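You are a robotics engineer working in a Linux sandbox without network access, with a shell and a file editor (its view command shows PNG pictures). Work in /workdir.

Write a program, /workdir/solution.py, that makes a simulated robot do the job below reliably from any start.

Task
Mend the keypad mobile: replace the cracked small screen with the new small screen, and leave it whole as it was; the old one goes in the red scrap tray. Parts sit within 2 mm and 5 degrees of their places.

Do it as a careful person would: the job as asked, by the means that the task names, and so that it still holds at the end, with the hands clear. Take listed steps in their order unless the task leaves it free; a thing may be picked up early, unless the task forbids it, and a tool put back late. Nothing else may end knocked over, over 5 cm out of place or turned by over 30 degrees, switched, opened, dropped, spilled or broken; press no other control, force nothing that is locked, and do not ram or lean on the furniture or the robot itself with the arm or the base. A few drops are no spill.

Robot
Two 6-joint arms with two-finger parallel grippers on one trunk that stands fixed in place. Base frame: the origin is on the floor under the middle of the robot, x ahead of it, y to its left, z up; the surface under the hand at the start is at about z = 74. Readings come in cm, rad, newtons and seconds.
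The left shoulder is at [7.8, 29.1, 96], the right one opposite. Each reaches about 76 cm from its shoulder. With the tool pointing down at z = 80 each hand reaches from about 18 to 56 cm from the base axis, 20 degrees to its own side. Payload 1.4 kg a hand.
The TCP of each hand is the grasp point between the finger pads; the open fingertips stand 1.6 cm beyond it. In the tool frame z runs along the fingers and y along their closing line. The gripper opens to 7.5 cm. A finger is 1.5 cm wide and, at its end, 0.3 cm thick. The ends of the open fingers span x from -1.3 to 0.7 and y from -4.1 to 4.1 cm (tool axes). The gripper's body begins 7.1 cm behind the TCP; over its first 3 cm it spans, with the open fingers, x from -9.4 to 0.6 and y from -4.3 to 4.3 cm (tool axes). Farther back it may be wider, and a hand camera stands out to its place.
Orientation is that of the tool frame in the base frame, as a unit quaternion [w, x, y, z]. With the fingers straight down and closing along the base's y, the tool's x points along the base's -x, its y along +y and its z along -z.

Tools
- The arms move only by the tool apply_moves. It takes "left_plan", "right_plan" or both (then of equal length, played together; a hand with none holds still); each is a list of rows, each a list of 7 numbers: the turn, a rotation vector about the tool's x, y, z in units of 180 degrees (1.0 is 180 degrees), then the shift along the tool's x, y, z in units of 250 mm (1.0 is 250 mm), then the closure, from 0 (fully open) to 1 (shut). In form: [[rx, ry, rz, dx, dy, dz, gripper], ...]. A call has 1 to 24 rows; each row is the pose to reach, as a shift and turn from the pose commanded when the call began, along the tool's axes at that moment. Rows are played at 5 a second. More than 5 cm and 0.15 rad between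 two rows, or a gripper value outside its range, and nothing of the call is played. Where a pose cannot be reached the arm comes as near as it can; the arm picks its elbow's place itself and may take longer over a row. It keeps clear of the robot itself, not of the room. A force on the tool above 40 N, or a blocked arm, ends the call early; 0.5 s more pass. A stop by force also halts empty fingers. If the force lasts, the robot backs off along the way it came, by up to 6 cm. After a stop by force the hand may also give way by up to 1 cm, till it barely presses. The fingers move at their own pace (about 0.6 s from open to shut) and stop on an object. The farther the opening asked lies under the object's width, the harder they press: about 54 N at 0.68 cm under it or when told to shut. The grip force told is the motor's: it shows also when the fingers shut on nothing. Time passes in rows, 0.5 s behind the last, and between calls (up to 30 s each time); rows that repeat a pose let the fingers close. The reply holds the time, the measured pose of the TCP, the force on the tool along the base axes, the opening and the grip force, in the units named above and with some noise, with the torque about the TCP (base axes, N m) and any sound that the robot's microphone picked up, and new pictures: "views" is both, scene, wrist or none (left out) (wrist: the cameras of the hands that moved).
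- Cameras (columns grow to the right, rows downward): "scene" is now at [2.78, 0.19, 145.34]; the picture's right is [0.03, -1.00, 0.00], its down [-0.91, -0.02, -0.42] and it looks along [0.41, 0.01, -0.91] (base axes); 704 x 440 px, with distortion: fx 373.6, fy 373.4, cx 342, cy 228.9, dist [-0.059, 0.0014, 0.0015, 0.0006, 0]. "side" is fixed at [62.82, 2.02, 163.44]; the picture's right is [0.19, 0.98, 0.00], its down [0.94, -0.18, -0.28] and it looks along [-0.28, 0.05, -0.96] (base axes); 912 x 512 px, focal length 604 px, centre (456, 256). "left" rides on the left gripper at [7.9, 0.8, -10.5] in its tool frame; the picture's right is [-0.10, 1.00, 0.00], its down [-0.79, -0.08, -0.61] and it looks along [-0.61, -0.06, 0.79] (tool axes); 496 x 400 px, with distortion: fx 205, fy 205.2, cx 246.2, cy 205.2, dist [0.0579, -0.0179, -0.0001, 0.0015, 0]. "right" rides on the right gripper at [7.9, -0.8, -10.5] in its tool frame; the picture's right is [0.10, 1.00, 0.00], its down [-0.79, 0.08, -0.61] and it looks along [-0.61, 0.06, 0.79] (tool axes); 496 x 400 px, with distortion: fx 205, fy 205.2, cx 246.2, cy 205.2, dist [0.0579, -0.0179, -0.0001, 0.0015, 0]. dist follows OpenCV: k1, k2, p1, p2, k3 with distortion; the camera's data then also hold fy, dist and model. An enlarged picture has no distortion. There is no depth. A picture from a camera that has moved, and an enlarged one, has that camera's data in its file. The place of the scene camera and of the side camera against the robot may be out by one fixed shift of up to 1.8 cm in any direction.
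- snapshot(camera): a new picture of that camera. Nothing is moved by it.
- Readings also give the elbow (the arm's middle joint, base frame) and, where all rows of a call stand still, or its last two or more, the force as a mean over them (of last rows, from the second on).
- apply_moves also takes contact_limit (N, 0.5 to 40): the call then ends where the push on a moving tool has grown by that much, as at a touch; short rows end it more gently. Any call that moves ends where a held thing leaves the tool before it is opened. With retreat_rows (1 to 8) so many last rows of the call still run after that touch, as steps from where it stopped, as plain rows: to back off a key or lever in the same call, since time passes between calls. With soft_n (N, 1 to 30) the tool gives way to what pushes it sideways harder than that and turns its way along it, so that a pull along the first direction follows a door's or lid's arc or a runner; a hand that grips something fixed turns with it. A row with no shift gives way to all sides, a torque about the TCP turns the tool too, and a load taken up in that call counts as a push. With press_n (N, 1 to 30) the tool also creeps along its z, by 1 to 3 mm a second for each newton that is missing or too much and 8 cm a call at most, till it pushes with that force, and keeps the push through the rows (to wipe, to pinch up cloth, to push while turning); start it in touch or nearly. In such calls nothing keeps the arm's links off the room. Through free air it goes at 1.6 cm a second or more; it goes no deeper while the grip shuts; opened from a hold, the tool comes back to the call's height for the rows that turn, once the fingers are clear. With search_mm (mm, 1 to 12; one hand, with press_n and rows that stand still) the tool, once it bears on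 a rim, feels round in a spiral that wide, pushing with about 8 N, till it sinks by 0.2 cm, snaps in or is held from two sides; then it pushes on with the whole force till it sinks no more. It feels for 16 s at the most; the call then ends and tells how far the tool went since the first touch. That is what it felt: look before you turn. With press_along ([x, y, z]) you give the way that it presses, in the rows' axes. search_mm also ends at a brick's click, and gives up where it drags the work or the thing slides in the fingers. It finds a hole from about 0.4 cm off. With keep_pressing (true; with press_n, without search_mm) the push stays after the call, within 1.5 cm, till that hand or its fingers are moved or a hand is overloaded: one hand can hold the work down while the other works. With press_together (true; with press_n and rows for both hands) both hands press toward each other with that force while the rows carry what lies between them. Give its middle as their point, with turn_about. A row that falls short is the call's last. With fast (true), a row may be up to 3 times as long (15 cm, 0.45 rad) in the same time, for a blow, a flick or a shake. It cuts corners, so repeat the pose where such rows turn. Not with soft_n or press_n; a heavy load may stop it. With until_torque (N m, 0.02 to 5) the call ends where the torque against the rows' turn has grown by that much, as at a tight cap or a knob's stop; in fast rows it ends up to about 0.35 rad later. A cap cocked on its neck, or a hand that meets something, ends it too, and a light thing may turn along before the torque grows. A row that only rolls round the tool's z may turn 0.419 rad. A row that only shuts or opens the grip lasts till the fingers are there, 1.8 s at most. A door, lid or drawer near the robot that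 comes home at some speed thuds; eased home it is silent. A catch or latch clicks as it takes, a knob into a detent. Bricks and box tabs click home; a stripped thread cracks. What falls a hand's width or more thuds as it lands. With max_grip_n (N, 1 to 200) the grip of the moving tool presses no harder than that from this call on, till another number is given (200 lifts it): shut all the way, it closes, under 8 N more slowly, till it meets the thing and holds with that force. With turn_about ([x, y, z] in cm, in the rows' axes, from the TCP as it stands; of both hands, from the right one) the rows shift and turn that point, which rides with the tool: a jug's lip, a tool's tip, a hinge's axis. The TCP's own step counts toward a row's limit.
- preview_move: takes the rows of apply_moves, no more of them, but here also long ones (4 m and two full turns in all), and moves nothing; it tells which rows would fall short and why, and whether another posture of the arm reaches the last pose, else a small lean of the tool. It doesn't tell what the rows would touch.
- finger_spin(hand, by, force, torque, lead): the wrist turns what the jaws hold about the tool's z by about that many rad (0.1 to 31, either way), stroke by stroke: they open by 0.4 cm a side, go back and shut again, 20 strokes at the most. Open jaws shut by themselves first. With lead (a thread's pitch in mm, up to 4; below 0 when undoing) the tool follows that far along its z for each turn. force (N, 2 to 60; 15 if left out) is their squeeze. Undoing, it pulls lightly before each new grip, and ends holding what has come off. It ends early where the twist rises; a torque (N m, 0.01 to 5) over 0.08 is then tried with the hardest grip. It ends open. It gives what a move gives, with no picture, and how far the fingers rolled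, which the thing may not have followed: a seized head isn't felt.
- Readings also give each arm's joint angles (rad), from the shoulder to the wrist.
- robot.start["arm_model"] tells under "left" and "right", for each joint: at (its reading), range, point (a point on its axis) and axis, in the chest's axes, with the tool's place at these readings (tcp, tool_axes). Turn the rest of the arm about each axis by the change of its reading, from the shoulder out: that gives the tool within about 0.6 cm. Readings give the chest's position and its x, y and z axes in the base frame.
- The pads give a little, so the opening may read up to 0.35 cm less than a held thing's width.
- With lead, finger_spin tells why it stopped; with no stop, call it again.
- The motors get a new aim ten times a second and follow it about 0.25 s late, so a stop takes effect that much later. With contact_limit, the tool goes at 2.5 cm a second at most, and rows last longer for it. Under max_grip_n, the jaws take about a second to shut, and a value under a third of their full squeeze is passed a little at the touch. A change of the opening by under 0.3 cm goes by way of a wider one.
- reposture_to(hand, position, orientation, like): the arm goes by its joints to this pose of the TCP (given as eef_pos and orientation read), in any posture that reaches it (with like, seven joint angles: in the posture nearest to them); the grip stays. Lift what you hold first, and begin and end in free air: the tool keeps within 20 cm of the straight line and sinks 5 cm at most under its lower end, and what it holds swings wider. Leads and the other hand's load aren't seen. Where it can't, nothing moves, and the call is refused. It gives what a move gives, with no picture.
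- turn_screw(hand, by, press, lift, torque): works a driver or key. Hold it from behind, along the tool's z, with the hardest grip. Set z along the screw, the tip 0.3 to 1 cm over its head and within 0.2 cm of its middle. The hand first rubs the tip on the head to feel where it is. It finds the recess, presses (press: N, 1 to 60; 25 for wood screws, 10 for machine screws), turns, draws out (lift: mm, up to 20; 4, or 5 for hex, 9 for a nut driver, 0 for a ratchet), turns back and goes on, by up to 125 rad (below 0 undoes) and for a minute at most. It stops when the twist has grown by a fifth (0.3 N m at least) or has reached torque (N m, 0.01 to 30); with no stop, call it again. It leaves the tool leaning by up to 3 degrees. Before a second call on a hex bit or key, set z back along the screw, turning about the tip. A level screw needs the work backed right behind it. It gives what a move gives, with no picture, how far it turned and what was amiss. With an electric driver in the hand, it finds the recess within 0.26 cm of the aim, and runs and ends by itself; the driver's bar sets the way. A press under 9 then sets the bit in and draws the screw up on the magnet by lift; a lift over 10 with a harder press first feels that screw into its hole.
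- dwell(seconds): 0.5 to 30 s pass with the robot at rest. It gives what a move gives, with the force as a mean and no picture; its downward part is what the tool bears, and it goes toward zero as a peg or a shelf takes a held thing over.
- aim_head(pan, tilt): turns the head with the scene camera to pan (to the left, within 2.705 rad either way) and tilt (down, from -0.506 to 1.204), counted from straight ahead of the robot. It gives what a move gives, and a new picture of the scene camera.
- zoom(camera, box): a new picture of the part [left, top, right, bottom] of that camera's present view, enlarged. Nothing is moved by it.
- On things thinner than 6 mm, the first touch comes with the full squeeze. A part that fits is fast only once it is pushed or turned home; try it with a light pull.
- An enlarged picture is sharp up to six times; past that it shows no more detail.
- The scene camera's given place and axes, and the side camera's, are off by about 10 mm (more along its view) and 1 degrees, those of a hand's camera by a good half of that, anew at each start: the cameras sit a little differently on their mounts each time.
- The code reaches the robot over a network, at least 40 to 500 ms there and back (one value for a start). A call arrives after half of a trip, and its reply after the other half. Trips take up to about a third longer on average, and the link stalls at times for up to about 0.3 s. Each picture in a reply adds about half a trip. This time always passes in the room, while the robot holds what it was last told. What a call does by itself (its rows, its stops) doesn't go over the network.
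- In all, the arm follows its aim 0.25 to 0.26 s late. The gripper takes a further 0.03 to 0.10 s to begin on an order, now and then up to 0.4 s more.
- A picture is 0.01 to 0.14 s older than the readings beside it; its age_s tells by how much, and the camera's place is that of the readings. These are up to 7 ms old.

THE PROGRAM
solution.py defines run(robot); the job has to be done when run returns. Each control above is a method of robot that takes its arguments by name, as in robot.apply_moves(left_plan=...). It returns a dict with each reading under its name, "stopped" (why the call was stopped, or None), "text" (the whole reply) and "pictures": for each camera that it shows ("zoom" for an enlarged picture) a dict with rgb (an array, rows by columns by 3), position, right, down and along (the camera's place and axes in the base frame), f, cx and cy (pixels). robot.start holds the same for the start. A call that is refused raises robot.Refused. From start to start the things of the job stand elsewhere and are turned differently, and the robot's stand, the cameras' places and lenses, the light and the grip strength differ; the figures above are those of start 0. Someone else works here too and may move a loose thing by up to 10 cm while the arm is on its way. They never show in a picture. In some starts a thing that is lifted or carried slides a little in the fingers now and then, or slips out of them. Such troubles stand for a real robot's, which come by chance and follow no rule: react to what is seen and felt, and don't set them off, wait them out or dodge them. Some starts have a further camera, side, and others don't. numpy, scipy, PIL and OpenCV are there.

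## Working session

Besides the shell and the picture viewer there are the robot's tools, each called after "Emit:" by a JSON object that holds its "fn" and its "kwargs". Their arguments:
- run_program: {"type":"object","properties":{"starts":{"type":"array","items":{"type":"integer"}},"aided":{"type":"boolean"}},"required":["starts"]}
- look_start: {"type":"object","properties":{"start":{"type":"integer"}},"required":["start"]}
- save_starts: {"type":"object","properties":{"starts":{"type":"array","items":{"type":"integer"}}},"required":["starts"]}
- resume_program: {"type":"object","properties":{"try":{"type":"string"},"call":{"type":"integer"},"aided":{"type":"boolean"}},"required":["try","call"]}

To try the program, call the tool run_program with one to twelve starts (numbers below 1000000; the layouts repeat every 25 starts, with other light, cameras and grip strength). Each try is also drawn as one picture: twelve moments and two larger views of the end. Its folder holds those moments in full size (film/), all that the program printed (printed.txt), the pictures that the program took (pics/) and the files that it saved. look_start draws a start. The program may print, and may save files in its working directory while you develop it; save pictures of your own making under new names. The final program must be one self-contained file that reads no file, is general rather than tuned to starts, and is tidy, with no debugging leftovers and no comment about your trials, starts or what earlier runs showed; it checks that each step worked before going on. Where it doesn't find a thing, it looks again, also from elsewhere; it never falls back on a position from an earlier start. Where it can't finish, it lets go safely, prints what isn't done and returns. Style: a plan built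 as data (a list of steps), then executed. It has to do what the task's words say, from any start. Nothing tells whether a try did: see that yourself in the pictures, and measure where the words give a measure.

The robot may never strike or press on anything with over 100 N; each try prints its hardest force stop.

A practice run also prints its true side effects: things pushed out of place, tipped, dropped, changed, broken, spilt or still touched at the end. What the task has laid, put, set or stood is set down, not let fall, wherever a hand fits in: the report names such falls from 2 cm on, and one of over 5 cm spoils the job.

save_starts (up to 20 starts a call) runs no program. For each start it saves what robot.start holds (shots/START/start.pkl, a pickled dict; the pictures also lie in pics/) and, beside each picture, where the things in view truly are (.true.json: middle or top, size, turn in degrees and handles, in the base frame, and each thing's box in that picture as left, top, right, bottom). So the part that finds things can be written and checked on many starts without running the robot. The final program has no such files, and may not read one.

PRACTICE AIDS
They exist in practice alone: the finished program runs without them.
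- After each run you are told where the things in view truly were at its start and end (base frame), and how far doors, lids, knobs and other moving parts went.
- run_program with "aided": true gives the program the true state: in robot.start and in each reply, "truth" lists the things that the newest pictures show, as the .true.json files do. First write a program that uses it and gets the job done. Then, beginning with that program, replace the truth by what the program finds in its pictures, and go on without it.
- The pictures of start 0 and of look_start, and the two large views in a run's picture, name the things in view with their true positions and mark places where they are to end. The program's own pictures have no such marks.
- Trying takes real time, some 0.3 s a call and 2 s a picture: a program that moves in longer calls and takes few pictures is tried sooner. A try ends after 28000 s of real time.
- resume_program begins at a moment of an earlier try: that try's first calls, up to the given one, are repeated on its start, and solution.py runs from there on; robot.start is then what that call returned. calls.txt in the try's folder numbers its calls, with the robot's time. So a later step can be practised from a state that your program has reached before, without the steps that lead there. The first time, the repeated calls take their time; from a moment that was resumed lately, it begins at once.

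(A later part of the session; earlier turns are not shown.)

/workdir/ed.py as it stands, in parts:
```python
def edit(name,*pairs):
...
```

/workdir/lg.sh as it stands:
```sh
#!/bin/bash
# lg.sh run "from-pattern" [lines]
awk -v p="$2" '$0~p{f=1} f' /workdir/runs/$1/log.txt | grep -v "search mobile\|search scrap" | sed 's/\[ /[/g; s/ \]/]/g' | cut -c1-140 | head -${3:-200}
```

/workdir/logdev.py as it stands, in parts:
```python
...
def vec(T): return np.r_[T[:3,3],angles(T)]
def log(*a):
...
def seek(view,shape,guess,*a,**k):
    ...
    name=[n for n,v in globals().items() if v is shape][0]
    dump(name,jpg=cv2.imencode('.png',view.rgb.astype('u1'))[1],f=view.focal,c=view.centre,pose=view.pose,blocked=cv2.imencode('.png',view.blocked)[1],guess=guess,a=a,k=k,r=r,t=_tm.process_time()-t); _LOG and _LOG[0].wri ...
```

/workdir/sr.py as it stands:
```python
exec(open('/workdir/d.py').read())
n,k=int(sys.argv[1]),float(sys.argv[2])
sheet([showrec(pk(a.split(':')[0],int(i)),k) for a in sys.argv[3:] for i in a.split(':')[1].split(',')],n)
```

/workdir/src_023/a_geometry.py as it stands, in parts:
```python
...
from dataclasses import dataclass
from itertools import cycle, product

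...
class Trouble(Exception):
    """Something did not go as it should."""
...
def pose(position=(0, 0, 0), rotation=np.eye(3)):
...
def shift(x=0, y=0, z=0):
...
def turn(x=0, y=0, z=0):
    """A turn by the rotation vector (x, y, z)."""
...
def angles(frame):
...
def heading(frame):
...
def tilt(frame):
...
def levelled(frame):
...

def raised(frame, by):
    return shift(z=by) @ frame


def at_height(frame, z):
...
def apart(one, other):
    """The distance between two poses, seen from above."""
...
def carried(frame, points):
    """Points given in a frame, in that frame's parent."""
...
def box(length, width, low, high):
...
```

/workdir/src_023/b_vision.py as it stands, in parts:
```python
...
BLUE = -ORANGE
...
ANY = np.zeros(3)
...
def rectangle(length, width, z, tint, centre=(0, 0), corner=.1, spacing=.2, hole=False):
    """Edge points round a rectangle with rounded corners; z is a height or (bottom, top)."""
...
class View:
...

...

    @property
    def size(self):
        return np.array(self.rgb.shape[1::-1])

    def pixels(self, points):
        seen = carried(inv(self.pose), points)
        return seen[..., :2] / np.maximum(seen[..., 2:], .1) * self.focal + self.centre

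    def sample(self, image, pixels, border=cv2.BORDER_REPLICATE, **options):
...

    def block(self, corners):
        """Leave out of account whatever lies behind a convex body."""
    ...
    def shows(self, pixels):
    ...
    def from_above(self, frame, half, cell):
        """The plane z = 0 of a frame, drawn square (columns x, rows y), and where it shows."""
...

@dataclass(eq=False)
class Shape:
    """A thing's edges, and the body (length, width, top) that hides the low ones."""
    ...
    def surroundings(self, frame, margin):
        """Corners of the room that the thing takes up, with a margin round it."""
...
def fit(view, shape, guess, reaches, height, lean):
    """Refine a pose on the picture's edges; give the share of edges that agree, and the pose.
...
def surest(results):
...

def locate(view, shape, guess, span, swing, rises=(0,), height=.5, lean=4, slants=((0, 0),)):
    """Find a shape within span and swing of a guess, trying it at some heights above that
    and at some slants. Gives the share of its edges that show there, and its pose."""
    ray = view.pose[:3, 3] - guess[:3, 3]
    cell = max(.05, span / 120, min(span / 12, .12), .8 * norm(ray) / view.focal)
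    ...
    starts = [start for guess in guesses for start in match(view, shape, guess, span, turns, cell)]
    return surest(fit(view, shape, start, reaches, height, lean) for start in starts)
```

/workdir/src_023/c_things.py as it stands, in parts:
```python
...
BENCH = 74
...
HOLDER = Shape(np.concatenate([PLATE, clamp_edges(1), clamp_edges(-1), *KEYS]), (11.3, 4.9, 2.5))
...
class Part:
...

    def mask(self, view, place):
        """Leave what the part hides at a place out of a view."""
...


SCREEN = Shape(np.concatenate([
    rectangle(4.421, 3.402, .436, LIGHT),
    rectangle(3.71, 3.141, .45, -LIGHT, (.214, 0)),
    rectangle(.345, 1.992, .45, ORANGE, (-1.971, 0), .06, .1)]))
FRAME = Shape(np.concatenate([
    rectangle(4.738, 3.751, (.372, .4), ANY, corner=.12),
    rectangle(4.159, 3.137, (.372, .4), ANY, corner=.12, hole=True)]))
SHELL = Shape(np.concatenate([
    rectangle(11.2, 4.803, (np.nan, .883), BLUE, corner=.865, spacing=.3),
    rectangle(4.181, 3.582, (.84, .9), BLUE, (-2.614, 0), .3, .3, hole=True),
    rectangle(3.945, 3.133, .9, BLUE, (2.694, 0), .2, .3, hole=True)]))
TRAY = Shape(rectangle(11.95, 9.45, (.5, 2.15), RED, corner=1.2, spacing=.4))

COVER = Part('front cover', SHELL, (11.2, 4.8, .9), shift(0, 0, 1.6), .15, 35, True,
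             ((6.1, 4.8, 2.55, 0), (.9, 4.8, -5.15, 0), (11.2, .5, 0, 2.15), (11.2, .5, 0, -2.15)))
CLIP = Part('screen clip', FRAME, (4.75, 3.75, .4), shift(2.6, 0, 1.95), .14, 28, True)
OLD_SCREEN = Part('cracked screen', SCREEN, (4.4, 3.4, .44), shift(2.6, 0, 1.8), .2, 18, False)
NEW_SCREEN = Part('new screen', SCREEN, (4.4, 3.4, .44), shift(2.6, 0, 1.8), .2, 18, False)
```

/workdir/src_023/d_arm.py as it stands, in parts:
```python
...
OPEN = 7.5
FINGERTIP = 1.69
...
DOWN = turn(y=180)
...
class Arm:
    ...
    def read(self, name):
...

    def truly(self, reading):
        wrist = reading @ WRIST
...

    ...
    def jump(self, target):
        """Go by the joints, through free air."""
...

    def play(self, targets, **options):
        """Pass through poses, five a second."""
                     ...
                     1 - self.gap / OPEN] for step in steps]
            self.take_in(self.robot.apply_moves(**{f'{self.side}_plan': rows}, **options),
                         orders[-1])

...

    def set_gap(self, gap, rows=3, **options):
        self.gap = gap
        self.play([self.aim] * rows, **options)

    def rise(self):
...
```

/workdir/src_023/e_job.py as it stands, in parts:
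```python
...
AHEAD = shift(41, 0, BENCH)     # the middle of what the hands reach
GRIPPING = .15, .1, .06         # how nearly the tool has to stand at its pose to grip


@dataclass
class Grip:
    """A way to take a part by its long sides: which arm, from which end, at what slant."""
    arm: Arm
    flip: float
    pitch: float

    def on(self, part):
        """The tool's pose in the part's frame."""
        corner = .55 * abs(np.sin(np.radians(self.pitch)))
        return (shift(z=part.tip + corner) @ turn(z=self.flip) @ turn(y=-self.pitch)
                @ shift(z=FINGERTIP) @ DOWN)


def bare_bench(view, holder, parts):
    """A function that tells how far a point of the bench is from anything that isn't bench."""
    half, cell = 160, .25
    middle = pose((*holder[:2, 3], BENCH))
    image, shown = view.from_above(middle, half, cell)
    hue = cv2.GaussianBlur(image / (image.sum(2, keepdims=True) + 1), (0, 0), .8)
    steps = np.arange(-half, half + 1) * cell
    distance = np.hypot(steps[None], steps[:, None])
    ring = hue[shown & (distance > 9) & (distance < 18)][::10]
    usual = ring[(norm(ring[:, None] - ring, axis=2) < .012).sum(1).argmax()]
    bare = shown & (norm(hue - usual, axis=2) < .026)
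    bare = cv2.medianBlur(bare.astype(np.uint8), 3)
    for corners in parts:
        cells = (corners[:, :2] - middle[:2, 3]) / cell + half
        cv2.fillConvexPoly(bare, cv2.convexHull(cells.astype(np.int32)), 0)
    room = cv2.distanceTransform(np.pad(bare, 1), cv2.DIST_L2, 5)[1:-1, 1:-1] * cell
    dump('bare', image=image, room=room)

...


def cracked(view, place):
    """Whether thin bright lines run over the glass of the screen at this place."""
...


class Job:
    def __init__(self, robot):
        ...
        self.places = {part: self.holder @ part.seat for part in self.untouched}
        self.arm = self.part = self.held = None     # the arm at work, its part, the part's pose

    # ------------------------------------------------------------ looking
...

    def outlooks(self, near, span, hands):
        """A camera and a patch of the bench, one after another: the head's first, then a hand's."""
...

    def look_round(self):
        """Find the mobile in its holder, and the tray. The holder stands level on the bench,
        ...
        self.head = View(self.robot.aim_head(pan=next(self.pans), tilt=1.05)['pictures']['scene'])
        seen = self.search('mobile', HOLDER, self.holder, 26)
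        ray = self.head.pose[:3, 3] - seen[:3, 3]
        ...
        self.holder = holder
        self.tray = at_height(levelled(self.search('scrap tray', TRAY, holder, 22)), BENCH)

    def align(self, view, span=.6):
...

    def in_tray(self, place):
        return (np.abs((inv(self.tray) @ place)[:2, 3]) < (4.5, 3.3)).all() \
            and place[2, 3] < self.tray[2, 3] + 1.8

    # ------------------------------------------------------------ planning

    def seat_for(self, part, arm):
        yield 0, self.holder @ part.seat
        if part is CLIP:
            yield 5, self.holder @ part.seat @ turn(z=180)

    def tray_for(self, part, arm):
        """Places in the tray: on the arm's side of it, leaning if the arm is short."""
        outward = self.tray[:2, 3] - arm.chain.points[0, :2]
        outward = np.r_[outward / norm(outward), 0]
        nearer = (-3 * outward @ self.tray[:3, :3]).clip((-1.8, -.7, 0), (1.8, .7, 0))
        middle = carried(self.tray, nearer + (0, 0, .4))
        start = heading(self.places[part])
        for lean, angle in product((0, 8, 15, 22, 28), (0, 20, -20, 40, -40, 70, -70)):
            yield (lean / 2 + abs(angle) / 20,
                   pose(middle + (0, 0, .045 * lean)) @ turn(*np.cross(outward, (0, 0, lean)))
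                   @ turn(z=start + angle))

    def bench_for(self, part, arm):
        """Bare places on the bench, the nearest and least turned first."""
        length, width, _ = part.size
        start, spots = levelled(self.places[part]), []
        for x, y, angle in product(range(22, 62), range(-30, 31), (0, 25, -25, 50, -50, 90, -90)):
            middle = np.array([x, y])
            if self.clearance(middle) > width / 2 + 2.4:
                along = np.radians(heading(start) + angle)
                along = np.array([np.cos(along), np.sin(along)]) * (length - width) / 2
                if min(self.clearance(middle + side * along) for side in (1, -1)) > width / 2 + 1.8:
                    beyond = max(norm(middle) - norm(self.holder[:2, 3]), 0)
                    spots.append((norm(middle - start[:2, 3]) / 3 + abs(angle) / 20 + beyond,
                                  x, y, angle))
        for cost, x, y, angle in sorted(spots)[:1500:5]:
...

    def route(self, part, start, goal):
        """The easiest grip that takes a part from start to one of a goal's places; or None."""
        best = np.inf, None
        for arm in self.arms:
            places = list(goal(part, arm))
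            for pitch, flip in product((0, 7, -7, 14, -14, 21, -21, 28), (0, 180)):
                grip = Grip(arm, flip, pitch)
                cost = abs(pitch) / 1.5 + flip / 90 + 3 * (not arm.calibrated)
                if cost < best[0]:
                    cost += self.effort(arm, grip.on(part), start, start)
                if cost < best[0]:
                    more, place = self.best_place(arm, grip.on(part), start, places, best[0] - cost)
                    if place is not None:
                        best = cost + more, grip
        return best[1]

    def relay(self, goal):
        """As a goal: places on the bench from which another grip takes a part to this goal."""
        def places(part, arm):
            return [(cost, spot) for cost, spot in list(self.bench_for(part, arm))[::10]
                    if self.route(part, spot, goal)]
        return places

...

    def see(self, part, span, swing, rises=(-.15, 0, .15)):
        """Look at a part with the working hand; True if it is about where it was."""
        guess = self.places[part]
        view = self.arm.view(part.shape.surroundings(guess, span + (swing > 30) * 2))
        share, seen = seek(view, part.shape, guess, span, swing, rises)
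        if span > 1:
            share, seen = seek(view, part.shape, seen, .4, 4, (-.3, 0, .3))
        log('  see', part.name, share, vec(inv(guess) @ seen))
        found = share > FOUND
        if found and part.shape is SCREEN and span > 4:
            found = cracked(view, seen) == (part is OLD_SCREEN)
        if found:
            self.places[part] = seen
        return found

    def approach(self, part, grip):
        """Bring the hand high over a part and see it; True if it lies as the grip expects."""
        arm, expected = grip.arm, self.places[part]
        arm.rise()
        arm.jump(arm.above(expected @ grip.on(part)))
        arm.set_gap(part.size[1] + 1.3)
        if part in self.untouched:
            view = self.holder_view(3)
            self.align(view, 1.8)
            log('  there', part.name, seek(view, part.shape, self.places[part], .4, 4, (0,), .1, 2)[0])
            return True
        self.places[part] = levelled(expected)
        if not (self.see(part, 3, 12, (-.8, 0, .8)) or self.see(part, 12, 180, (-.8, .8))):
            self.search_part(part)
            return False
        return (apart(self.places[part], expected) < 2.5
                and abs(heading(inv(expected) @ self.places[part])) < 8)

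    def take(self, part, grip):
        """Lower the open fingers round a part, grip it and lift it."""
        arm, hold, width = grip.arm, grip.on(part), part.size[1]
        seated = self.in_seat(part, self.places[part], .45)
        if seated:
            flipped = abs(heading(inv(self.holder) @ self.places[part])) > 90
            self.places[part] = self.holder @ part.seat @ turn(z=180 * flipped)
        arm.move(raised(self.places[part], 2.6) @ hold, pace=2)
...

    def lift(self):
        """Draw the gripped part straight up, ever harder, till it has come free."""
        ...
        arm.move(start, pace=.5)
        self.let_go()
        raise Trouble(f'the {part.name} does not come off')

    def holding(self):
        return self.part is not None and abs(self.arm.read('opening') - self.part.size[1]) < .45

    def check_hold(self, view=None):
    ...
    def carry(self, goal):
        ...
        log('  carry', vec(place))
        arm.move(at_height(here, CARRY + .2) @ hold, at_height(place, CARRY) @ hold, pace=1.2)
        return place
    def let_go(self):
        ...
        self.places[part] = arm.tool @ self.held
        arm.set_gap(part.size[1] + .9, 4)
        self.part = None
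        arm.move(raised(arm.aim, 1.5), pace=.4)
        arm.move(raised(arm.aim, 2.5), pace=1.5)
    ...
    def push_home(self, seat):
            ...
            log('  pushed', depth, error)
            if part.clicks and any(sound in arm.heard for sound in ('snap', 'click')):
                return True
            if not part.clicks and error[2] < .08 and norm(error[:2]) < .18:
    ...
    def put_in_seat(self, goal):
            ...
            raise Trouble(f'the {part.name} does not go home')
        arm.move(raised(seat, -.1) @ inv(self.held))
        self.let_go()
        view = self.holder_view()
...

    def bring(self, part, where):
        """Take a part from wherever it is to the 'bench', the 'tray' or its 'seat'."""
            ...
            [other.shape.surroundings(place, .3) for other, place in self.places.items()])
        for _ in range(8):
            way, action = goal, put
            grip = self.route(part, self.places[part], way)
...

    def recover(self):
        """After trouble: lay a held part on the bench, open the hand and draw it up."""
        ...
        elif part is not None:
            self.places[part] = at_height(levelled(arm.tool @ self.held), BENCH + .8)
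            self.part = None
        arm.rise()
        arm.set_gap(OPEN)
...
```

```bash
cd /workdir && cat > t.py <<'EOF'
exec(open('/workdir/ed.py').read())
edit('a_geometry.py',
'''def raised(frame, by):''', '''def rested(frame):
    """A pose as it was seen, made level if it nearly is."""
    return frame if tilt(frame) > 6 else levelled(frame)


def raised(frame, by):''')

edit('b_vision.py',
('def locate(view', '    ray = view.pose'), '''def locate(view, shape, guess, span, swing, rises=(0,), height=.5, lean=4, slants=((0, 0),),
           likeness=lambda view, place: 1):
    """Find a shape within span and swing of a guess, trying it at some heights above that
    and at some slants. Gives the share of its edges that show there, and its pose."""
''',
'''    return surest(fit(view, shape, start, reaches, height, lean) for start in starts)
''', '''    fits = [fit(view, shape, start, reaches, height, lean) for start in starts]
    return surest((share * likeness(view, place), place) for share, place in fits)
''')

edit('c_things.py',
('@dataclass(eq=False)\nclass Part:', '    def mask'), '''# The holder, the open mobile and the tray as solid blocks: length, width, top, x, y.
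HOLDER_BLOCKS = [(14, 10.4, 1.05, 0, 0), (7, 8, 1.45, 0, 0), (11.2, 4.8, 1.8, 0, 0),
                 (4.3, 3.6, 2.6, -2.6, 0)]
TRAY_BLOCKS = [(12, 9.5, .4, 0, 0), (12, .6, 2.15, 0, 4.45), (12, .6, 2.15, 0, -4.45),
               (.6, 9.5, 2.15, 5.7, 0), (.6, 9.5, 2.15, -5.7, 0)]


def whole(view, place):
    """Whether the glass of a screen at this place is free of thin bright lines."""
    image, shown = view.from_above(place @ shift(.2, 0, .45), 33, .04)
    grey = image.mean(2)
    lines = cv2.morphologyEx(grey, cv2.MORPH_TOPHAT, np.ones((7, 7))) > 8 + .15 * grey
    return (lines & shown).mean() < .08


def cracked(view, place):
    return not whole(view, place)


def steely(view, place):
    """Less than 1 where the bars of a clip at this place would not be light and grey."""
    points = np.pad(rectangle(4.45, 3.44, .4, ANY)['xy'], ((0, 0), (0, 1)), constant_values=.4)
    pixels = view.pixels(carried(place, points))[None]
    colours = view.sample(view.rgb, pixels)[view.shows(pixels)]
    grey = np.ptp(colours, axis=1) < .3 * colours.max(1)
    light = colours.mean(1) > .42 * np.median(view.rgb[::8, ::8].mean(2))
    return 1 if (grey & light).sum() > .7 * len(colours) else .8


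@dataclass(eq=False)
class Part:
    name: str
    shape: Shape
    size: tuple             # length, width, height
    seat: np.ndarray        # its place in the holder's frame
    tip: float              # how far above its underside the fingertips take it
    squeeze: float          # how far under its width the fingers are told to shut
    clicks: bool
    likeness: callable      # from 0 to 1, how much something with its outline looks like it
    bars: tuple = ()        # (length, width, x, y) of its pieces, if it has a large hole

''',
'''    rectangle(4.181, 3.582, (.84, .9), BLUE, (-2.614, 0), .3, .3, hole=True),
    rectangle(3.945, 3.133, .9, BLUE, (2.694, 0), .2, .3, hole=True)]))''',
'''    rectangle(4.181, 3.582, (np.nan, .9), BLUE, (-2.614, 0), .3, .3, hole=True),
    rectangle(3.945, 3.133, (np.nan, .9), BLUE, (2.694, 0), .2, .3, hole=True)]))''',
("COVER = Part(", "NEW_SCREEN = "), '''COVER = Part('front cover', SHELL, (11.2, 4.8, .9), shift(0, 0, 1.6), .22, .5, True, lambda *_: 1,
             ((6.1, 4.8, 2.55, 0), (.9, 4.8, -5.15, 0), (11.2, .5, 0, 2.15), (11.2, .5, 0, -2.15)))
CLIP = Part('screen clip', FRAME, (4.75, 3.75, .4), shift(2.6, 0, 1.95), .13, .5, True, steely)
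OLD_SCREEN = Part('cracked screen', SCREEN, (4.4, 3.4, .44), shift(2.6, 0, 1.8), .22, .35, False,
                  cracked)
''',
"shift(2.6, 0, 1.8), .2, 18, False)", "shift(2.6, 0, 1.8), .2, .35, False, whole)")

edit('e_job.py',
('GRIPPING = ', 'def bare_bench'), '''GRIPPING = .15, .1, .06         # how nearly the tool has to stand at its pose to grip
SPREAD = 1.3                    # how much wider than a part the fingers open for it

# Turns about a part and shifts along it, as shares of its side. Only the plain two seat it.
PLAIN = [(0, 0), (180, 0)]
STANCES = list(product((0, 180, 90, -90), (0, .25, -.25)))

# How a thing may lie: heights above the bench, how far off these and their slants, slants.
FLAT = (0, 1), .6, 2, [(0, 0)]
ASKEW = (.8, 2), 1, 10, [(0, 0), (18, 0), (9, 16), (-9, 16), (-18, 0), (-9, -16), (9, -16)]


@dataclass
class Grip:
    """A way to take a part by two of its sides: which arm, in what stance, at what slant."""
    part: Part
    stance: tuple
    pitch: float = 0
    arm: Arm = None

    @property
    def width(self):
        return self.part.size[self.stance[0] % 180 == 0]

    @property
    def hold(self):
        """The tool's pose in the part's frame."""
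        yaw, aside = self.stance
        corner = .55 * abs(np.sin(np.radians(self.pitch)))
        return (turn(z=yaw) @ shift(aside * self.part.size[yaw % 180 != 0], 0, self.part.tip + corner)
                @ turn(y=-self.pitch) @ shift(z=FINGERTIP) @ DOWN)


''',
('def cracked(view', 'class Job'), '',
'''        self.arm = self.part = self.held = None     # the arm at work, its part, the part's pose
''', '''        self.arm = self.grip = None                 # the arm at work, and how it has gripped
        self.held = None                            # the gripped part's pose in the tool's frame

    @property
    def part(self):
        return self.grip and self.grip.part
''',
('    def outlooks(', '    def look_round'), '''    def head_outlooks(self, near, span):
        """Patches of the bench for the head's camera, the nearest to a place first."""
        self.clear_view()
        steps = 2 * span * np.arange(-2, 3)
        patches = [pose((*near[:2, 3], BENCH)) @ shift(x, y) for x, y in product(steps, steps)]
        for patch in sorted(patches, key=lambda patch: apart(patch, near)):
            if (np.abs(patch - AHEAD)[:2, 3] < np.array([26, 32]) + span).all():
                yield self.head_view, patch, span + 1, FLAT

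    def hand_outlooks(self, span):
        """Patches of the bench for a hand's camera, which is brought over them in turn."""
        for x, y in product((-12, 0), (0, 14, -14)):
            if self.lookout(self.holder @ shift(x, y), self.arms):
                yield self.arm.view, self.holder @ shift(x - 3, y), span + 1, FLAT

    def part_outlooks(self, part):
        """Where a part may be: close to its last place, flat or leaning, or anywhere flat."""
        near = levelled(self.places.get(part, self.holder))
        if part in self.places:
            if not self.arm.parked:
                yield self.arm.view, near, 12, FLAT
                yield self.arm.view, near, 5, ASKEW
            self.clear_view()
            yield self.head_view, near, 6, ASKEW
        yield from self.head_outlooks(near, 11)
        for x, y in ((-4, 0), (0, 5), (0, -5)):
            if part in self.places and self.lookout(near @ shift(x, y), self.arms):
                yield self.arm.view, near, 6, ASKEW
        yield from self.hand_outlooks(11)

    def search(self, name, shape, outlooks, hide=(), **options):
        """Look for a thing from one outlook after another, each time widely and then closely."""
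        best = FOUND, None
        for look, guess, span, (rises, height, lean, slants) in outlooks:
            guess = at_height(guess, BENCH)
            for _ in range(2):
                view = look(carried(guess, box(*[2 * (span + shape.radius)] * 2, 0, 2)))
                for corners in hide:
                    view.block(corners)
                share, seen = seek(view, shape, guess, span, 180, rises,
                                   3 if shape is HOLDER else height, lean, slants, **options)
                log('search', name, look == self.head_view, len(slants), share, vec(seen))
                guess, span, rises, slants = rested(seen), 1, (-.4, 0, .4), [(0, 0)]
                if share < FOUND / 2:
                    break
            best = surest([best, (share, seen)])
            if best[0] > SURE:
                break
        if best[1] is None:
            raise Trouble(f'the {name} was not found')
        return best[1]

    def search_part(self, part):
        hide = [HOLDER.surroundings(self.holder, -2.7)] if COVER in self.untouched else []
        self.places[part] = rested(self.search(part.name, part.shape, self.part_outlooks(part),
                                               hide, likeness=part.likeness))

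''',
"self.search('mobile', HOLDER, self.holder, 26)", "self.search('mobile', HOLDER, self.head_outlooks(self.holder, 26))",
'''        self.tray = at_height(levelled(self.search('scrap tray', TRAY, holder, 22)), BENCH)
''', '''        outlooks = chain(self.head_outlooks(holder, 22), self.hand_outlooks(22))
        self.tray = at_height(levelled(self.search('scrap tray', TRAY, outlooks)), BENCH)
''',
('    def in_tray(', '    def tray_for'), '''    def in_tray(self, place):
        local = inv(self.tray) @ place
        return (np.abs(local[:3, 3]) < (4.5, 3.3, 1.5)).all() and tilt(local) < 10

    # ------------------------------------------------------------ planning

    def depth(self, points, part):
        """How far some points lie under the top of the holder, the tray or the other parts."""
        blocks = [*product([self.holder], HOLDER_BLOCKS), *product([self.tray], TRAY_BLOCKS),
                  *((place, (*other.size, 0, 0)) for other, place in self.places.items()
                    if other is not part)]
        depth = 0
        for frame, (length, width, top, x, y) in blocks:
            local = carried(inv(frame @ shift(x, y)), points)
            inside = (np.abs(local[:, :2]) < (length / 2, width / 2)).all(1)
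            depth = (top - local[inside, 2]).max(initial=depth)
        return depth

    def stances(self, part, place, slack=.15):
        """The stances that leave the fingertips the most room beside a part."""
        ground = carried(place, box(*part.size[:2], 0, 0))[:, 2].min()
        snags = {}
        for grip in (Grip(part, stance) for stance in STANCES):
            if grip.width + SPREAD < OPEN:
                tips = carried(place @ grip.hold, [
                    (x, side * (grip.width / 2 + y), FINGERTIP)
                    for x, y, side in product((-.6, 0, .6), (.15, .6, 1.05), (1, -1))])
                snags[grip.stance] = max(self.depth(tips, part), ground - tips[:, 2].min())
        return [stance for stance in snags if snags[stance] < min(snags.values()) + slack]

    def seat_for(self, part, arm):
        yield 0, self.holder @ part.seat
        if part is CLIP:
            yield 5, self.holder @ part.seat @ turn(z=180)

''',
('    def route(', '    def relay'), '''    def route(self, part, start, goal):
        """The easiest grip that takes a part from start to one of a goal's places; or None."""
        free = self.stances(part, start)
        stances = [stance for stance in free if stance in PLAIN]
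        if not stances and goal != self.seat_for:
            stances = free
        best = np.inf, None
        for arm in self.arms:
            places = list(goal(part, arm))
            for pitch, stance in product((0, 7, -7, 14, -14, 21, -21, 28), stances):
                grip = Grip(part, stance, pitch, arm)
                cost = (abs(pitch) / 1.5 + abs(stance[0]) / 90 + 20 * abs(stance[1])
                        + 3 * (not arm.calibrated))
                if cost < best[0]:
                    cost += self.effort(arm, grip.hold, start, start)
                if cost < best[0]:
                    more, place = self.best_place(arm, grip.hold, start, places, best[0] - cost)
                    if place is not None:
                        best = cost + more, grip
        return best[1]

''',
('    def see(self', '    def lift'), '''    def see(self, part, span, swing, rises=(-.15, 0, .15)):
        """Look at a part with the working hand; True if it is about where it was."""
        guess = self.places[part]
        view = self.arm.view(part.shape.surroundings(guess, span))
        share, seen = seek(view, part.shape, guess, span, swing, rises)
        if span > 1:
            share, seen = seek(view, part.shape, seen, .4, 4, (-.3, 0, .3), likeness=part.likeness)
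        log('  see', part.name, share, vec(inv(guess) @ seen))
        if share > FOUND:
            self.places[part] = seen
        return share > FOUND

    def see_seated(self, part):
        """Look at the holder with the working hand; True if the part sits squarely in it."""
        view = self.holder_view()
        self.align(view, 1)
        flipped = abs(heading(inv(self.holder) @ self.places[part])) > 90
        seat = self.holder @ part.seat @ turn(z=180 * flipped)
        share, seen = seek(view, part.shape, seat, .4, 4, (0,), .1, 2)
        log('  seated', part.name, share, vec(inv(seat) @ seen))
        if share < FOUND or not self.in_seat(part, seen, .15):
            return False
        self.places[part] = seat
        return True

    def approach(self, grip):
        """Bring the hand high over a part and see it; True if it lies as the grip expects."""
        arm, part = grip.arm, grip.part
        expected = self.places[part] = rested(self.places[part])
        arm.rise()
        arm.jump(arm.above(expected @ grip.hold))
        arm.set_gap(grip.width + SPREAD)
        if part in self.untouched:
            self.align(self.holder_view(3), 1.8)
            return True
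        if not self.see(part, 3, 12, (-.8, 0, .8)):
            self.search_part(part)
            return False
        place = rested(self.places[part])
        return (apart(place, expected) < 2.5 and norm(angles(inv(expected) @ place)) < 10
                and grip.stance in self.stances(part, place, .3))

    def sight(self, part):
        """A close look at a part under the open fingers; True if it is still there."""
        if self.in_seat(part, self.places[part], .45) and self.see_seated(part):
            return True
        self.untouched.discard(part)
        return self.see(part, 1, 5)

    def take(self, grip):
        """Lower the open fingers round a part, grip it and lift it; False if it has gone."""
        arm, part, hold = grip.arm, grip.part, grip.hold
        if part.clicks and self.in_seat(part, self.places[part], .3):
            hold = raised(hold, -.08)
        arm.move(self.places[part] @ raised(hold, 2.6), pace=2)
        if not self.sight(part):
            return False
        for _ in range(4):
            arm.settle(self.places[part] @ raised(hold, part.size[2] + .5), .25)
            if not self.sight(part):
                return False
            arm.settle(self.places[part] @ hold, GRIPPING)
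            self.untouched.discard(part)
            self.grip, self.held = grip, inv(arm.tool) @ self.places[part]
            arm.set_gap(grip.width - part.squeeze, 2)
            spare = arm.read('opening') - grip.width
            log('  shut', spare, arm.read('grip_force'), vec(self.held @ hold)[:3], vec(inv(self.places[part] @ hold) @ arm.tool)[:3])
            if self.holding() and spare < .12:
                self.lift()
                self.check_hold()
                return True
            self.grip = None
            arm.set_gap(grip.width + SPREAD)
            hold = raised(hold, .07 * np.sign(spare))
        raise Trouble(f'the fingers get no hold of the {part.name}')

''',
'''        return self.part is not None and abs(self.arm.read('opening') - self.part.size[1]) < .45
''', '''        return (self.grip is not None and self.arm.read('grip_force') > 4
                and abs(self.arm.read('opening') - self.grip.width) < .45)
''',
"arm.move(at_height(here, CARRY + .2) @ hold, at_height(place, CARRY) @ hold, pace=1.2)",
"arm.move(at_height(levelled(here), CARRY + .2) @ hold, at_height(place, CARRY) @ hold,\n                 pace=1.2)",
'''        arm.set_gap(part.size[1] + .9, 4)
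        self.part = None
''', '''        arm.set_gap(self.grip.width + .9, 2)
        self.grip = None
''',
'''            if part.clicks and any(sound in arm.heard for sound in ('snap', 'click')):
''', '''            if part.clicks and arm.latched:
''',
("        arm.move(raised(seat, -.1) @ inv(self.held))\n", "    def bring"), '''        self.let_go()
        if not self.see_seated(part) or part.clicks and not arm.latched:
            raise Trouble(f'the {part.name} does not sit right')

''',
('        for _ in range(8):\n            way', '    def recover'), '''        for _ in range(10):
            way, action = goal, put
            grip = self.route(part, self.places[part], way)
            if grip is None:
                way, action = self.relay(goal), self.put_on_bench
                grip = self.route(part, self.places[part], way)
            if grip is None:
                raise Trouble(f'the {part.name} or its place is out of reach')
            log('grip', part.name, grip.arm.side, grip.stance, grip.pitch, way is goal)
            self.engage(grip.arm)
            if not grip.arm.calibrated:
                self.calibrate(grip.arm)
            elif self.approach(grip):
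                if where == 'tray' and self.in_tray(self.places[part]):
                    return
                if self.take(grip):
                    action(way)
                    if way is goal:
                        return
        raise Trouble(f'the {part.name} does not stay put')

''',
'''            self.places[part] = at_height(levelled(arm.tool @ self.held), BENCH + .8)
            self.part = None
''', '''            below = at_height(levelled(arm.tool @ self.held), BENCH)
            self.places[part] = raised(below, self.depth([below[:3, 3]], part))
            self.grip = None
''')
edit('a_geometry.py', 'import cycle, product', 'import chain, cycle, product')
edit('d_arm.py', '''    def truly(self, reading):''', '''    @property
    def latched(self):
        """Whether a catch was heard to take, and not to come open again."""
        return max(self.heard.rfind('snap'), self.heard.rfind('click')) > self.heard.rfind('pop')

    def truly(self, reading):''',
'''    def set_gap(self, gap, rows=3, **options):
        self.gap = gap
        self.play([self.aim] * rows, **options)''', '''    def set_gap(self, gap, rows=3):
        self.gap = gap
        self.play([self.aim] * rows)''',
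"def play(self, targets, **options):", "def play(self, targets):",
'''            self.take_in(self.robot.apply_moves(**{f'{self.side}_plan': rows}, **options),
                         orders[-1])''', '''            self.take_in(self.robot.apply_moves(**{f'{self.side}_plan': rows}), orders[-1])''')
EOF
python3 t.py && sed -i "s/guess=guess,a=a,k=k,/guess=guess,a=a,k={},/" logdev.py && python3 make.py dev few.py && grep -h heard runs/019*/log.txt | cut -c1-150 | sed 's/[0-9.]\+/N/g' | sort | uniq -c; grep -n "class Chain\|Chain(\|\.chain" src/*.py | head -3
```

```text
     21 heard pop
     13 heard snap
src/d_arm.py:65:class Chain:
src/d_arm.py:110:        self.chain = Chain(robot.start, side)
src/d_arm.py:162:                or norm((order @ WRIST)[:2, 3] - self.chain.points[0, :2]) > 62):
```

Emit:
{"fn": "run_program", "kwargs": {"starts": [309,310,311,312]}}

```text
start 309: the program ran to its end; ended at 691 s after 268 calls; force stops 0; side effects: none; picture: runs/024_start309/film.png
truly, at the start (base frame, cm): keypad middle [43.6, 0.5, 76.2], turned -45.0 degrees; new small screen middle [27.8, 1.1, 75.2], turned -39.0 degrees; front cover middle [45.5, 2.3, 76.0], turned -45.0 degrees; cracked small screen middle [47.3, 4.2, 76.0], turned -45.0 degrees; scrap top [54.7, -6.9, 74.4], turned -45.0 degrees; parts mat middle [33.4, 7.9, 74.5], turned -39.0 degrees; earpiece middle [22.7, 17.0, 75.2], turned -42.0 degrees; charging port board middle [26.4, 20.7, 75.2], turned -48.0 degrees; vibration motor middle [19.2, 13.5, 75.2], turned -48.0 degrees; fingerprint sensor plate middle [30.1, 24.4, 75.0], turned -47.0 degrees; parts mat middle [23.6, 23.5, 74.5], turned -45.0 degrees; small main board middle [33.9, 28.2, 75.2], turned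 -43.0 degrees; loudspeaker middle [17.8, 23.7, 75.2], turned -42.0 degrees; twin camera middle [21.7, 27.6, 75.3], turned -49.0 degrees; compact battery middle [26.9, 32.9, 75.3], turned -47.0 degrees; red scrap tray middle [54.7, -6.9, 75.1], turned -45.0 degrees
truly, at the end (base frame, cm): keypad middle [43.6, 0.5, 76.2], turned -45.0 degrees; new small screen middle [47.3, 4.2, 76.0], turned -45.0 degrees; screen clip middle [47.3, 4.2, 76.1], turned 136.0 degrees; front cover middle [45.5, 2.3, 76.0], turned -45.0 degrees; cracked small screen middle [53.5, -5.8, 74.6], turned -46.0 degrees; scrap top [54.6, -6.8, 74.4], turned -45.0 degrees; compact battery middle [26.9, 32.9, 75.3], turned -47.0 degrees; twin camera middle [21.7, 27.6, 75.3], turned -49.0 degrees; small main board middle [33.9, 28.2, 75.2], turned -43.0 degrees; fingerprint sensor plate middle [30.1, 24.4, 75.0], turned -47.0 degrees; parts mat middle [23.6, 23.5, 74.5], turned -45.0 degrees; charging port board middle [26.4, 20.7, 75.2], turned -48.0 degrees; loudspeaker middle [17.8, 23.7, 75.2], turned -42.0 degrees; earpiece middle [22.7, 17.0, 75.2], turned -42.0 degrees; leaflet middle [33.0, 57.0, 87.3], turned -45.0 degrees; vibration motor middle [19.2, 13.5, 75.2], turned -48.0 degrees
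Trouble: stopped in row 11 (left hand): the held thing left the tool; the commanded pose is now the measured one

start 310: the program ran to its end; ended at 436 s after 197 calls; force stops 0; side effects: none; picture: runs/024_start310/film.png
truly, at the start (base frame, cm): keypad middle [47.2, 4.0, 76.2], turned -45.0 degrees; new small screen middle [33.0, 8.9, 75.2], turned -44.0 degrees; front cover middle [49.0, 5.9, 76.0], turned -45.0 degrees; cracked small screen middle [50.8, 7.7, 76.0], turned -45.0 degrees; scrap top [58.2, -3.3, 74.4], turned -45.0 degrees; earpiece middle [26.2, 20.6, 75.2], turned -42.0 degrees; vibration motor middle [22.7, 17.0, 75.2], turned -48.0 degrees; charging port board middle [29.9, 24.2, 75.2], turned -48.0 degrees; parts mat middle [39.1, 15.2, 74.5], turned -44.0 degrees; fingerprint sensor plate middle [33.6, 27.9, 75.0], turned -47.0 degrees; parts mat middle [27.1, 27.1, 74.5], turned -45.0 degrees; loudspeaker middle [21.3, 27.2, 75.2], turned -42.0 degrees; slotted speaker mesh middle [17.3, 23.3, 75.1], turned -45.0 degrees; twin camera middle [25.3, 31.2, 75.3], turned -49.0 degrees; small main board middle [37.4, 31.7, 75.2], turned -43.0 degrees; compact battery middle [30.5, 36.4, 75.3], turned -47.0 degrees
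truly, at the end (base frame, cm): keypad middle [47.2, 4.0, 76.2], turned -45.0 degrees; new small screen middle [50.8, 7.7, 76.0], turned -45.0 degrees; screen clip middle [50.8, 7.7, 76.1], turned -45.0 degrees; front cover middle [49.0, 5.9, 76.0], turned -45.0 degrees; cracked small screen middle [56.6, -2.6, 74.6], turned -45.0 degrees; scrap top [58.1, -3.2, 74.4], turned -45.0 degrees; compact battery middle [30.5, 36.4, 75.3], turned -47.0 degrees; twin camera middle [25.3, 31.2, 75.3], turned -49.0 degrees; fingerprint sensor plate middle [33.6, 27.9, 75.0], turned -47.0 degrees; loudspeaker middle [21.3, 27.2, 75.2], turned -42.0 degrees; parts mat middle [27.1, 27.1, 74.5], turned -45.0 degrees; small main board middle [37.4, 31.7, 75.2], turned -43.0 degrees; charging port board middle [29.9, 24.2, 75.2], turned -48.0 degrees; earpiece middle [26.2, 20.6, 75.2], turned -42.0 degrees; slotted speaker mesh middle [17.3, 23.3, 75.1], turned -45.0 degrees; vibration motor middle [22.7, 17.0, 75.2], turned -48.0 degrees

start 311: the program ran to its end; ended at 411 s after 207 calls; force stops 0; side effects: none; picture: runs/024_start311/film.png
truly, at the start (base frame, cm): keypad middle [47.2, 4.0, 76.2], turned -45.0 degrees; new small screen middle [35.2, 11.1, 75.2], turned -46.0 degrees; front cover middle [49.0, 5.9, 76.0], turned -45.0 degrees; cracked small screen middle [50.8, 7.7, 76.0], turned -45.0 degrees; scrap top [58.2, -3.3, 74.4], turned -45.0 degrees; charging port board middle [29.9, 24.2, 75.2], turned -48.0 degrees; fingerprint sensor plate middle [33.6, 27.9, 75.0], turned -47.0 degrees; parts mat middle [41.5, 17.2, 74.5], turned -46.0 degrees; earpiece middle [26.2, 20.6, 75.2], turned -42.0 degrees; small main board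 middle [37.4, 31.7, 75.2], turned -43.0 degrees; parts mat middle [27.1, 27.1, 74.5], turned -45.0 degrees; vibration motor middle [22.7, 17.0, 75.2], turned -48.0 degrees; twin camera middle [25.3, 31.2, 75.3], turned -49.0 degrees; compact battery middle [30.5, 36.4, 75.3], turned -47.0 degrees; loudspeaker middle [21.3, 27.2, 75.2], turned -42.0 degrees; slotted speaker mesh middle [17.3, 23.3, 75.1], turned -45.0 degrees
truly, at the end (base frame, cm): keypad middle [47.2, 4.0, 76.2], turned -45.0 degrees; new small screen middle [50.9, 7.7, 76.0], turned -45.0 degrees; screen clip middle [50.8, 7.7, 76.1], turned -45.0 degrees; front cover middle [49.0, 5.9, 76.0], turned -45.0 degrees; cracked small screen middle [56.7, -2.7, 74.6], turned -24.0 degrees; scrap top [57.8, -3.1, 74.4], turned -45.0 degrees; compact battery middle [30.5, 36.4, 75.3], turned -47.0 degrees; twin camera middle [25.3, 31.2, 75.3], turned -49.0 degrees; fingerprint sensor plate middle [33.6, 27.9, 75.0], turned -47.0 degrees; small main board middle [37.4, 31.7, 75.2], turned -43.0 degrees; parts mat middle [27.1, 27.1, 74.5], turned -45.0 degrees; charging port board middle [29.9, 24.2, 75.2], turned -48.0 degrees; loudspeaker middle [21.3, 27.2, 75.2], turned -42.0 degrees; earpiece middle [26.2, 20.6, 75.2], turned -42.0 degrees; slotted speaker mesh middle [17.3, 23.3, 75.1], turned -45.0 degrees; vibration motor middle [22.7, 17.0, 75.2], turned -48.0 degrees

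start 312: the program ran to its end; ended at 700 s after 274 calls; force stops 0; side effects: none; picture: runs/024_start312/film.png
truly, at the start (base frame, cm): keypad middle [43.6, 0.5, 76.2], turned -45.0 degrees; new small screen middle [29.1, 5.4, 75.2], turned -43.0 degrees; front cover middle [45.5, 2.3, 76.0], turned -45.0 degrees; cracked small screen middle [47.3, 4.2, 76.0], turned -45.0 degrees; scrap top [54.7, -6.9, 74.4], turned -45.0 degrees; parts mat middle [35.0, 11.9, 74.5], turned -43.0 degrees; earpiece middle [22.7, 17.0, 75.2], turned -42.0 degrees; charging port board middle [26.4, 20.7, 75.2], turned -48.0 degrees; vibration motor middle [19.2, 13.5, 75.2], turned -48.0 degrees; fingerprint sensor plate middle [30.1, 24.4, 75.0], turned -47.0 degrees; parts mat middle [23.6, 23.5, 74.5], turned -45.0 degrees; small main board middle [33.9, 28.2, 75.2], turned -43.0 degrees; loudspeaker middle [17.8, 23.7, 75.2], turned -42.0 degrees; twin camera middle [21.7, 27.6, 75.3], turned -49.0 degrees; compact battery middle [26.9, 32.9, 75.3], turned -47.0 degrees; red scrap tray middle [54.7, -6.9, 75.1], turned -45.0 degrees
truly, at the end (base frame, cm): keypad middle [43.6, 0.5, 76.2], turned -45.0 degrees; new small screen middle [47.3, 4.1, 76.0], turned -45.0 degrees; screen clip middle [47.3, 4.2, 76.1], turned -45.0 degrees; front cover middle [45.5, 2.3, 76.0], turned -45.0 degrees; cracked small screen middle [53.4, -6.5, 74.6], turned -48.0 degrees; scrap top [54.7, -6.9, 74.4], turned -45.0 degrees; compact battery middle [26.9, 32.9, 75.3], turned -47.0 degrees; small main board middle [33.9, 28.2, 75.2], turned -43.0 degrees; twin camera middle [21.7, 27.6, 75.3], turned -49.0 degrees; fingerprint sensor plate middle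 [30.1, 24.4, 75.0], turned -47.0 degrees; leaflet middle [33.0, 57.0, 87.3], turned -45.0 degrees; parts mat middle [23.6, 23.5, 74.5], turned -45.0 degrees; charging port board middle [26.4, 20.7, 75.2], turned -48.0 degrees; loudspeaker middle [17.8, 23.7, 75.2], turned -42.0 degrees; earpiece middle [22.7, 17.0, 75.2], turned -42.0 degrees; vibration motor middle [19.2, 13.5, 75.2], turned -48.0 degrees
Trouble: the screen clip does not go home
```

```bash
cd /workdir && grep -h "shut" runs/024*/log.txt | cut -c1-100; ./lg.sh 024_start312 "click on the screen clip" 90 | grep -v "settle"
```

```text
shut -0.08 32.2 [ 0.07 -0.02 -0.05] [-0.08 0.04 0.06]
shut -0.07 33.3 [0. 0.06 0.03] [ 0. -0.03 0.02]
shut -0.09 21.2 [ 0.04 -0.02 0.05] [-0.05 0. -0.06]
shut -0.11 19.9 [0.04 0.04 0.04] [-0.04 -0.07 -0.05]
shut -0.07 33.2 [0.13 0.02 0.1 ] [-0.14 0. -0.11]
shut -0.07 32.9 [ 0.02 0.09 -0.03] [ 0.1 -0.13 0.01]
shut -0.1 33.0 [ 0.04 -0.05 -0.02] [-0.06 0.11 0.03]
shut -0.1 44.1 [ 0.05 -0.01 -0.05] [-0.03 0.01 0.05]
shut -0.12 49.1 [ 0. -0.02 0.01] [-0.04 -0.05 -0.09]
shut -0.11 28.6 [-0.03 -0.03 0.06] [ 0.01 0.03 -0.04]
shut -0.12 28.5 [-0.02 -0.05 0.01] [ 0.02 0.02 -0.03]
shut -0.12 49.2 [0.01 0.07 0.01] [ 0.03 -0.05 -0.06]
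shut -0.1 40.0 [-0.13 -0.04 -0. ] [-0.03 0.06 0.02]
shut -0.09 27.9 [-0.02 0.02 0.03] [ 0.05 -0.03 -0.03]
shut -0.07 28.6 [-0.03 -0.05 -0.02] [ 0.09 -0.01 -0.02]
shut -0.08 16.6 [ 0. -0.04 0.02] [-0.02 0.04 -0.03]
shut -0.06 17.5 [ 0.03 -0.09 -0.01] [0.02 0.09 0.02]
shut -0.06 29.1 [ 0.05 0.01 -0.02] [-0.1 -0.02 0.02]
shut -0.08 28.0 [-0.04 -0.03 -0.02] [0.04 0.03 0. ]
shut -0.11 41.8 [0.04 0. 0.04] [-0.04 -0. -0.03]
shut -0.09 41.4 [ 0.03 -0.02 -0.05] [-0. -0. 0.02]
shut -0.12 25.4 [ 0.03 -0.02 0.04] [-0.09 -0.14 -0.18]
shut -0.1 25.7 [ 0.07 -0.01 -0.02] [-0.03 0.02 0.03]
shut -0.06 42.6 [-0.02 0.05 0. ] [0.02 0.18 0.03]
shut -0.1 41.1 [ 0. -0.04 0. ] [-0.01 0.04 -0.01]
shut -0.09 41.0 [0.07 0.05 0.04] [-0.01 -0.12 -0.12]
==== click on the screen clip
grip screen clip left (0, 0) 0 True
#71 #72 see screen clip 0.87 [0.06 0.04 -0.15 -0.09 -0.31 -0.16]
#73 see screen clip 0.88 [-0.11 -0.01 0.09 -0.11 0.52 -0.11]
#74 see screen clip 0.86 [-0.4 -0.01 0.03 -0.21 1.53 -0.15]
shut -0.06 42.6 [-0.02 0.05 0.] [0.02 0.18 0.03]
lift 2.2 1.83 [-0.4, 0.1, -0.4] 3.69
#75 held screen clip 0.81 [0.03 0.27 0.01 -0.28 -0.81 0.23]
carry [46.12 3.61 75.95 0. 0. 44.47]
#76 #77 #78 #79 held screen clip 0.88 [0.29 -0.33 0.02 0.02 -0.4 -0.03]
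#80 #81 align 0.97 [-0.07 0.09 -0.11 0.27 0.08 0.01]
#82 align 0.99 [-0.03 -0.08 0.07 -0.22 -0.05 0.01]
ease [0.08 0.02 0.35] [-1.3, 0.9, 0.5]
pushed 0.35 [0.07 -0.05 0.]
ease [0.13 -0.06 0.64] [0.9, 0.1, 2.8]
pushed 0.7 [0.06 -0.15 -0.06]
ease [0.05 -0.06 1.27] [-1.2, 1.6, 3.7]
pushed 1.4 [-0.01 -0.09 -0.13]
#83 #84 #85 #86 held screen clip 0.85 [0.01 0.01 0.01 0.08 -0.63 -0.16]
#87 #88 align 0.97 [0.09 -0.02 0.07 -0.08 0.02 0.12]
#89 align 0.97 [-0.1 -0.01 -0.07 -0.04 0.03 -0.15]
ease [0.02 -0.09 0.33] [3.8, -2.9, 1.0]
pushed 0.35 [-0.04 -0.09 -0.02]
ease [0.08 0.01 0.64] [0.1, 0.1, 1.7]
pushed 0.7 [0.07 -0.06 -0.06]
ease [0.07 0. 1.31] [0.2, -0.2, 4.9]
pushed 1.4 [0.05 -0.06 -0.09]
#90 held screen clip 0.84 [-0.02 0.01 0.02 0.07 -0.17 0.14]
#91 #92 align 0.98 [-0.03 0.03 0.06 0.07 0.06 -0.07]
#93 align 0.98 [0.05 0.02 -0.05 -0.09 -0.1 0.07]
ease [0.05 -0.03 0.31] [-0.1, 0.6, 1.1]
pushed 0.35 [0.02 -0.06 -0.04]
ease [0.05 -0.07 0.65] [1.1, 0.3, 1.2]
pushed 0.7 [-0.01 -0.09 -0.05]
ease [0.05 -0.07 1.32] [0.1, 0.7, 4.9]
pushed 1.4 [-0.02 -0.1 -0.08]
#94 held screen clip 0.82 [-0. -0. 0. 0.18 -0.23 -0.07]
#95 #96 align 0.98 [-0.02 -0. 0. 0.17 0.06 0.06]
#97 align 0.96 [0.08 -0.01 -0.01 -0.04 0.03 0.08]
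ease [0.05 -0.04 0.3] [0.2, -0.5, 0.7]
pushed 0.35 [0.01 -0.07 -0.05]
ease [0.06 -0.03 0.64] [0.5, -0.9, 3.0]
pushed 0.7 [0.02 -0.08 -0.06]
ease [-0.02 -0.06 1.28] [-4.7, 2.6, 4.0]
pushed 1.4 [-0.06 -0.04 -0.12]
TROUBLE the screen clip does not go home
carry [50. 14. 74. 0. 0. 44.14]
touch -0.9 [2.07 1.7 1.38 1.15 0.87 0.44 0.24 -0.04 -0.09 -0.12] [0.1, -0.4, 1.9]
grip screen clip left (0, 0) 0 True
mount [-0.64 0.41 0.38 0.1 -0.5 0.23] 0.91
#103 #104 align 0.99 [0.07 0.33 0.05 0.01 -0.14 0.08]
bias [-1.13 -0.84 0.04] [0.26 -0.46 0.98]
grip screen clip left (0, 0) 0 True
#105 #106 see screen clip 0.87 [-0.16 -0.01 -0.14 0.72 -0.14 -0.28]
#107 see screen clip 0.97 [0.03 -0.41 0.1 -0.27 -0.78 0.06]
#108 see screen clip 0.93 [0.1 0.12 -0.09 -0.19 -0.01 0.08]
shut -0.1 41.1 [0. -0.04 0.] [-0.01 0.04 -0.01]
lift 2.2 1.71 [-0.3, -0.4, -1.2] 3.63
#109 #110 #111 #112 held screen clip 0.92 [-0.16 0.07 -0.02 0.08 0.64 0.01]
carry [46.34 3.45 75.95 0. 0. 44.5]
#113 #114 #115 #116 held screen clip 0.9 [-0.02 0. -0.02 0.36 0.47 0.01]
#117 #118 align 0.97 [-0.21 -0.04 -0. 0.08 -0.03 -0.21]
#119 align 0.98 [0.05 -0.01 0. 0.07 -0.1 0.12]
heard snap
ease [-0.03 0.01 0.39] [-1.3, 0.4, 0.6]
pushed 0.35 [-0.01 0.03 0.04]
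#120 align 0.98 [-0.03 0.02 0.04 -0.03 0.1 -0.06]
#121 seated screen clip 0.94 [0. -0.01 -0.01 0.19 -0.22 -0.2]
==== click on the front cover
grip front cover left (0, 0) 0 True
#123 #124 see front cover 1.0 [0.36 -0.26 -0.11 0.42 -0.07 0.54]
#125 see front cover 0.99 [-0.11 -0.03 -0. -0.12 0.03 -0.12]
#126 see front cover 0.99 [-0.12 0.02 0.02 -0.21 -0.1 -0.05]
```

```bash
cd /workdir && grep -B12 -A25 TROUBLE runs/024_start309/log.txt | grep -v "settle\|search mobile\|search scrap" | cut -c1-130
```

```text
shut -0.07 33.2 [0.13 0.02 0.1 ] [-0.14 0. -0.11]
lift 2.2 1.55 [-1.6, -0.5, 0.0] 3.68
#76 held screen clip 0.86 [-0. 0.02 -0.02 -0.18 -0.14 -0.15]
carry [48.23 5.86 75.95 0. 0. 45.02]
#77 #78 #79 #80 held screen clip 0.92 [ 0.01 0. 0. -0.08 0.18 0.11]
#81 #82 align 0.83 [-0.35 -0.12 0.12 -0.27 0.24 -0.15]
#83 align 0.84 [ 0.05 0.03 -0.08 -0.01 0.25 0.11]
TROUBLE stopped in row 11 (left hand): the held thing left the tool; the commanded pose is now the measured one
grip screen clip left (0, 0) 0 True
mount [ 0.13 -0.34 -0.36 -0.26 -0.06 0.12] 0.95
#89 #90 align 0.98 [ 0.78 0.18 -0.08 -0.03 -0.21 -0.03]
bias [ 1.08 1.04 -0.13] [ 1.43 0.99 -2.98]
grip screen clip left (0, 0) 0 True
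#91 #92 see screen clip 0.81 [ 0.27 -0.45 -0.21 6.2 3.8 0.14]
#93 align 0.94 [ 0.47 -1.27 0.81 -1.73 -1.01 -0.11]
#94 seated screen clip 0.67 [-0.03 -0.31 0.07 0.79 -0.53 0.26]
#95 see screen clip 0.41 [-0.01 -0.88 -0.64 -0.41 -0.41 0.5 ]
grip screen clip left (180, 0) 0 True
#96 #97 see screen clip 0.83 [-0.79 1.44 -1.12 2.07 2.36 -0.22]
#98 see screen clip 0.85 [ 0.13 -0.09 0.13 0.38 -0.03 0.21]
#99 see screen clip 0.91 [ 0.07 -0.03 -0.03 -0.18 -0.39 0.28]
shut -0.07 32.9 [ 0.02 0.09 -0.03] [ 0.1 -0.13 0.01]
lift 2.2 1.8 [1.3, -1.1, -0.5] 3.68
#100 #101 #102 #103 held screen clip 0.81 [-0.24 0.08 0.02 -0.35 0.07 -1.81]
carry [48. 5.56 75.95 0. 0. 45.02]
```

```bash
cd /workdir && python3 sr.py 4 0.9 024_start312:73,74,75,79,82,86,108,112 024_start309:90,92,93,97
```

```text
(no output)
```

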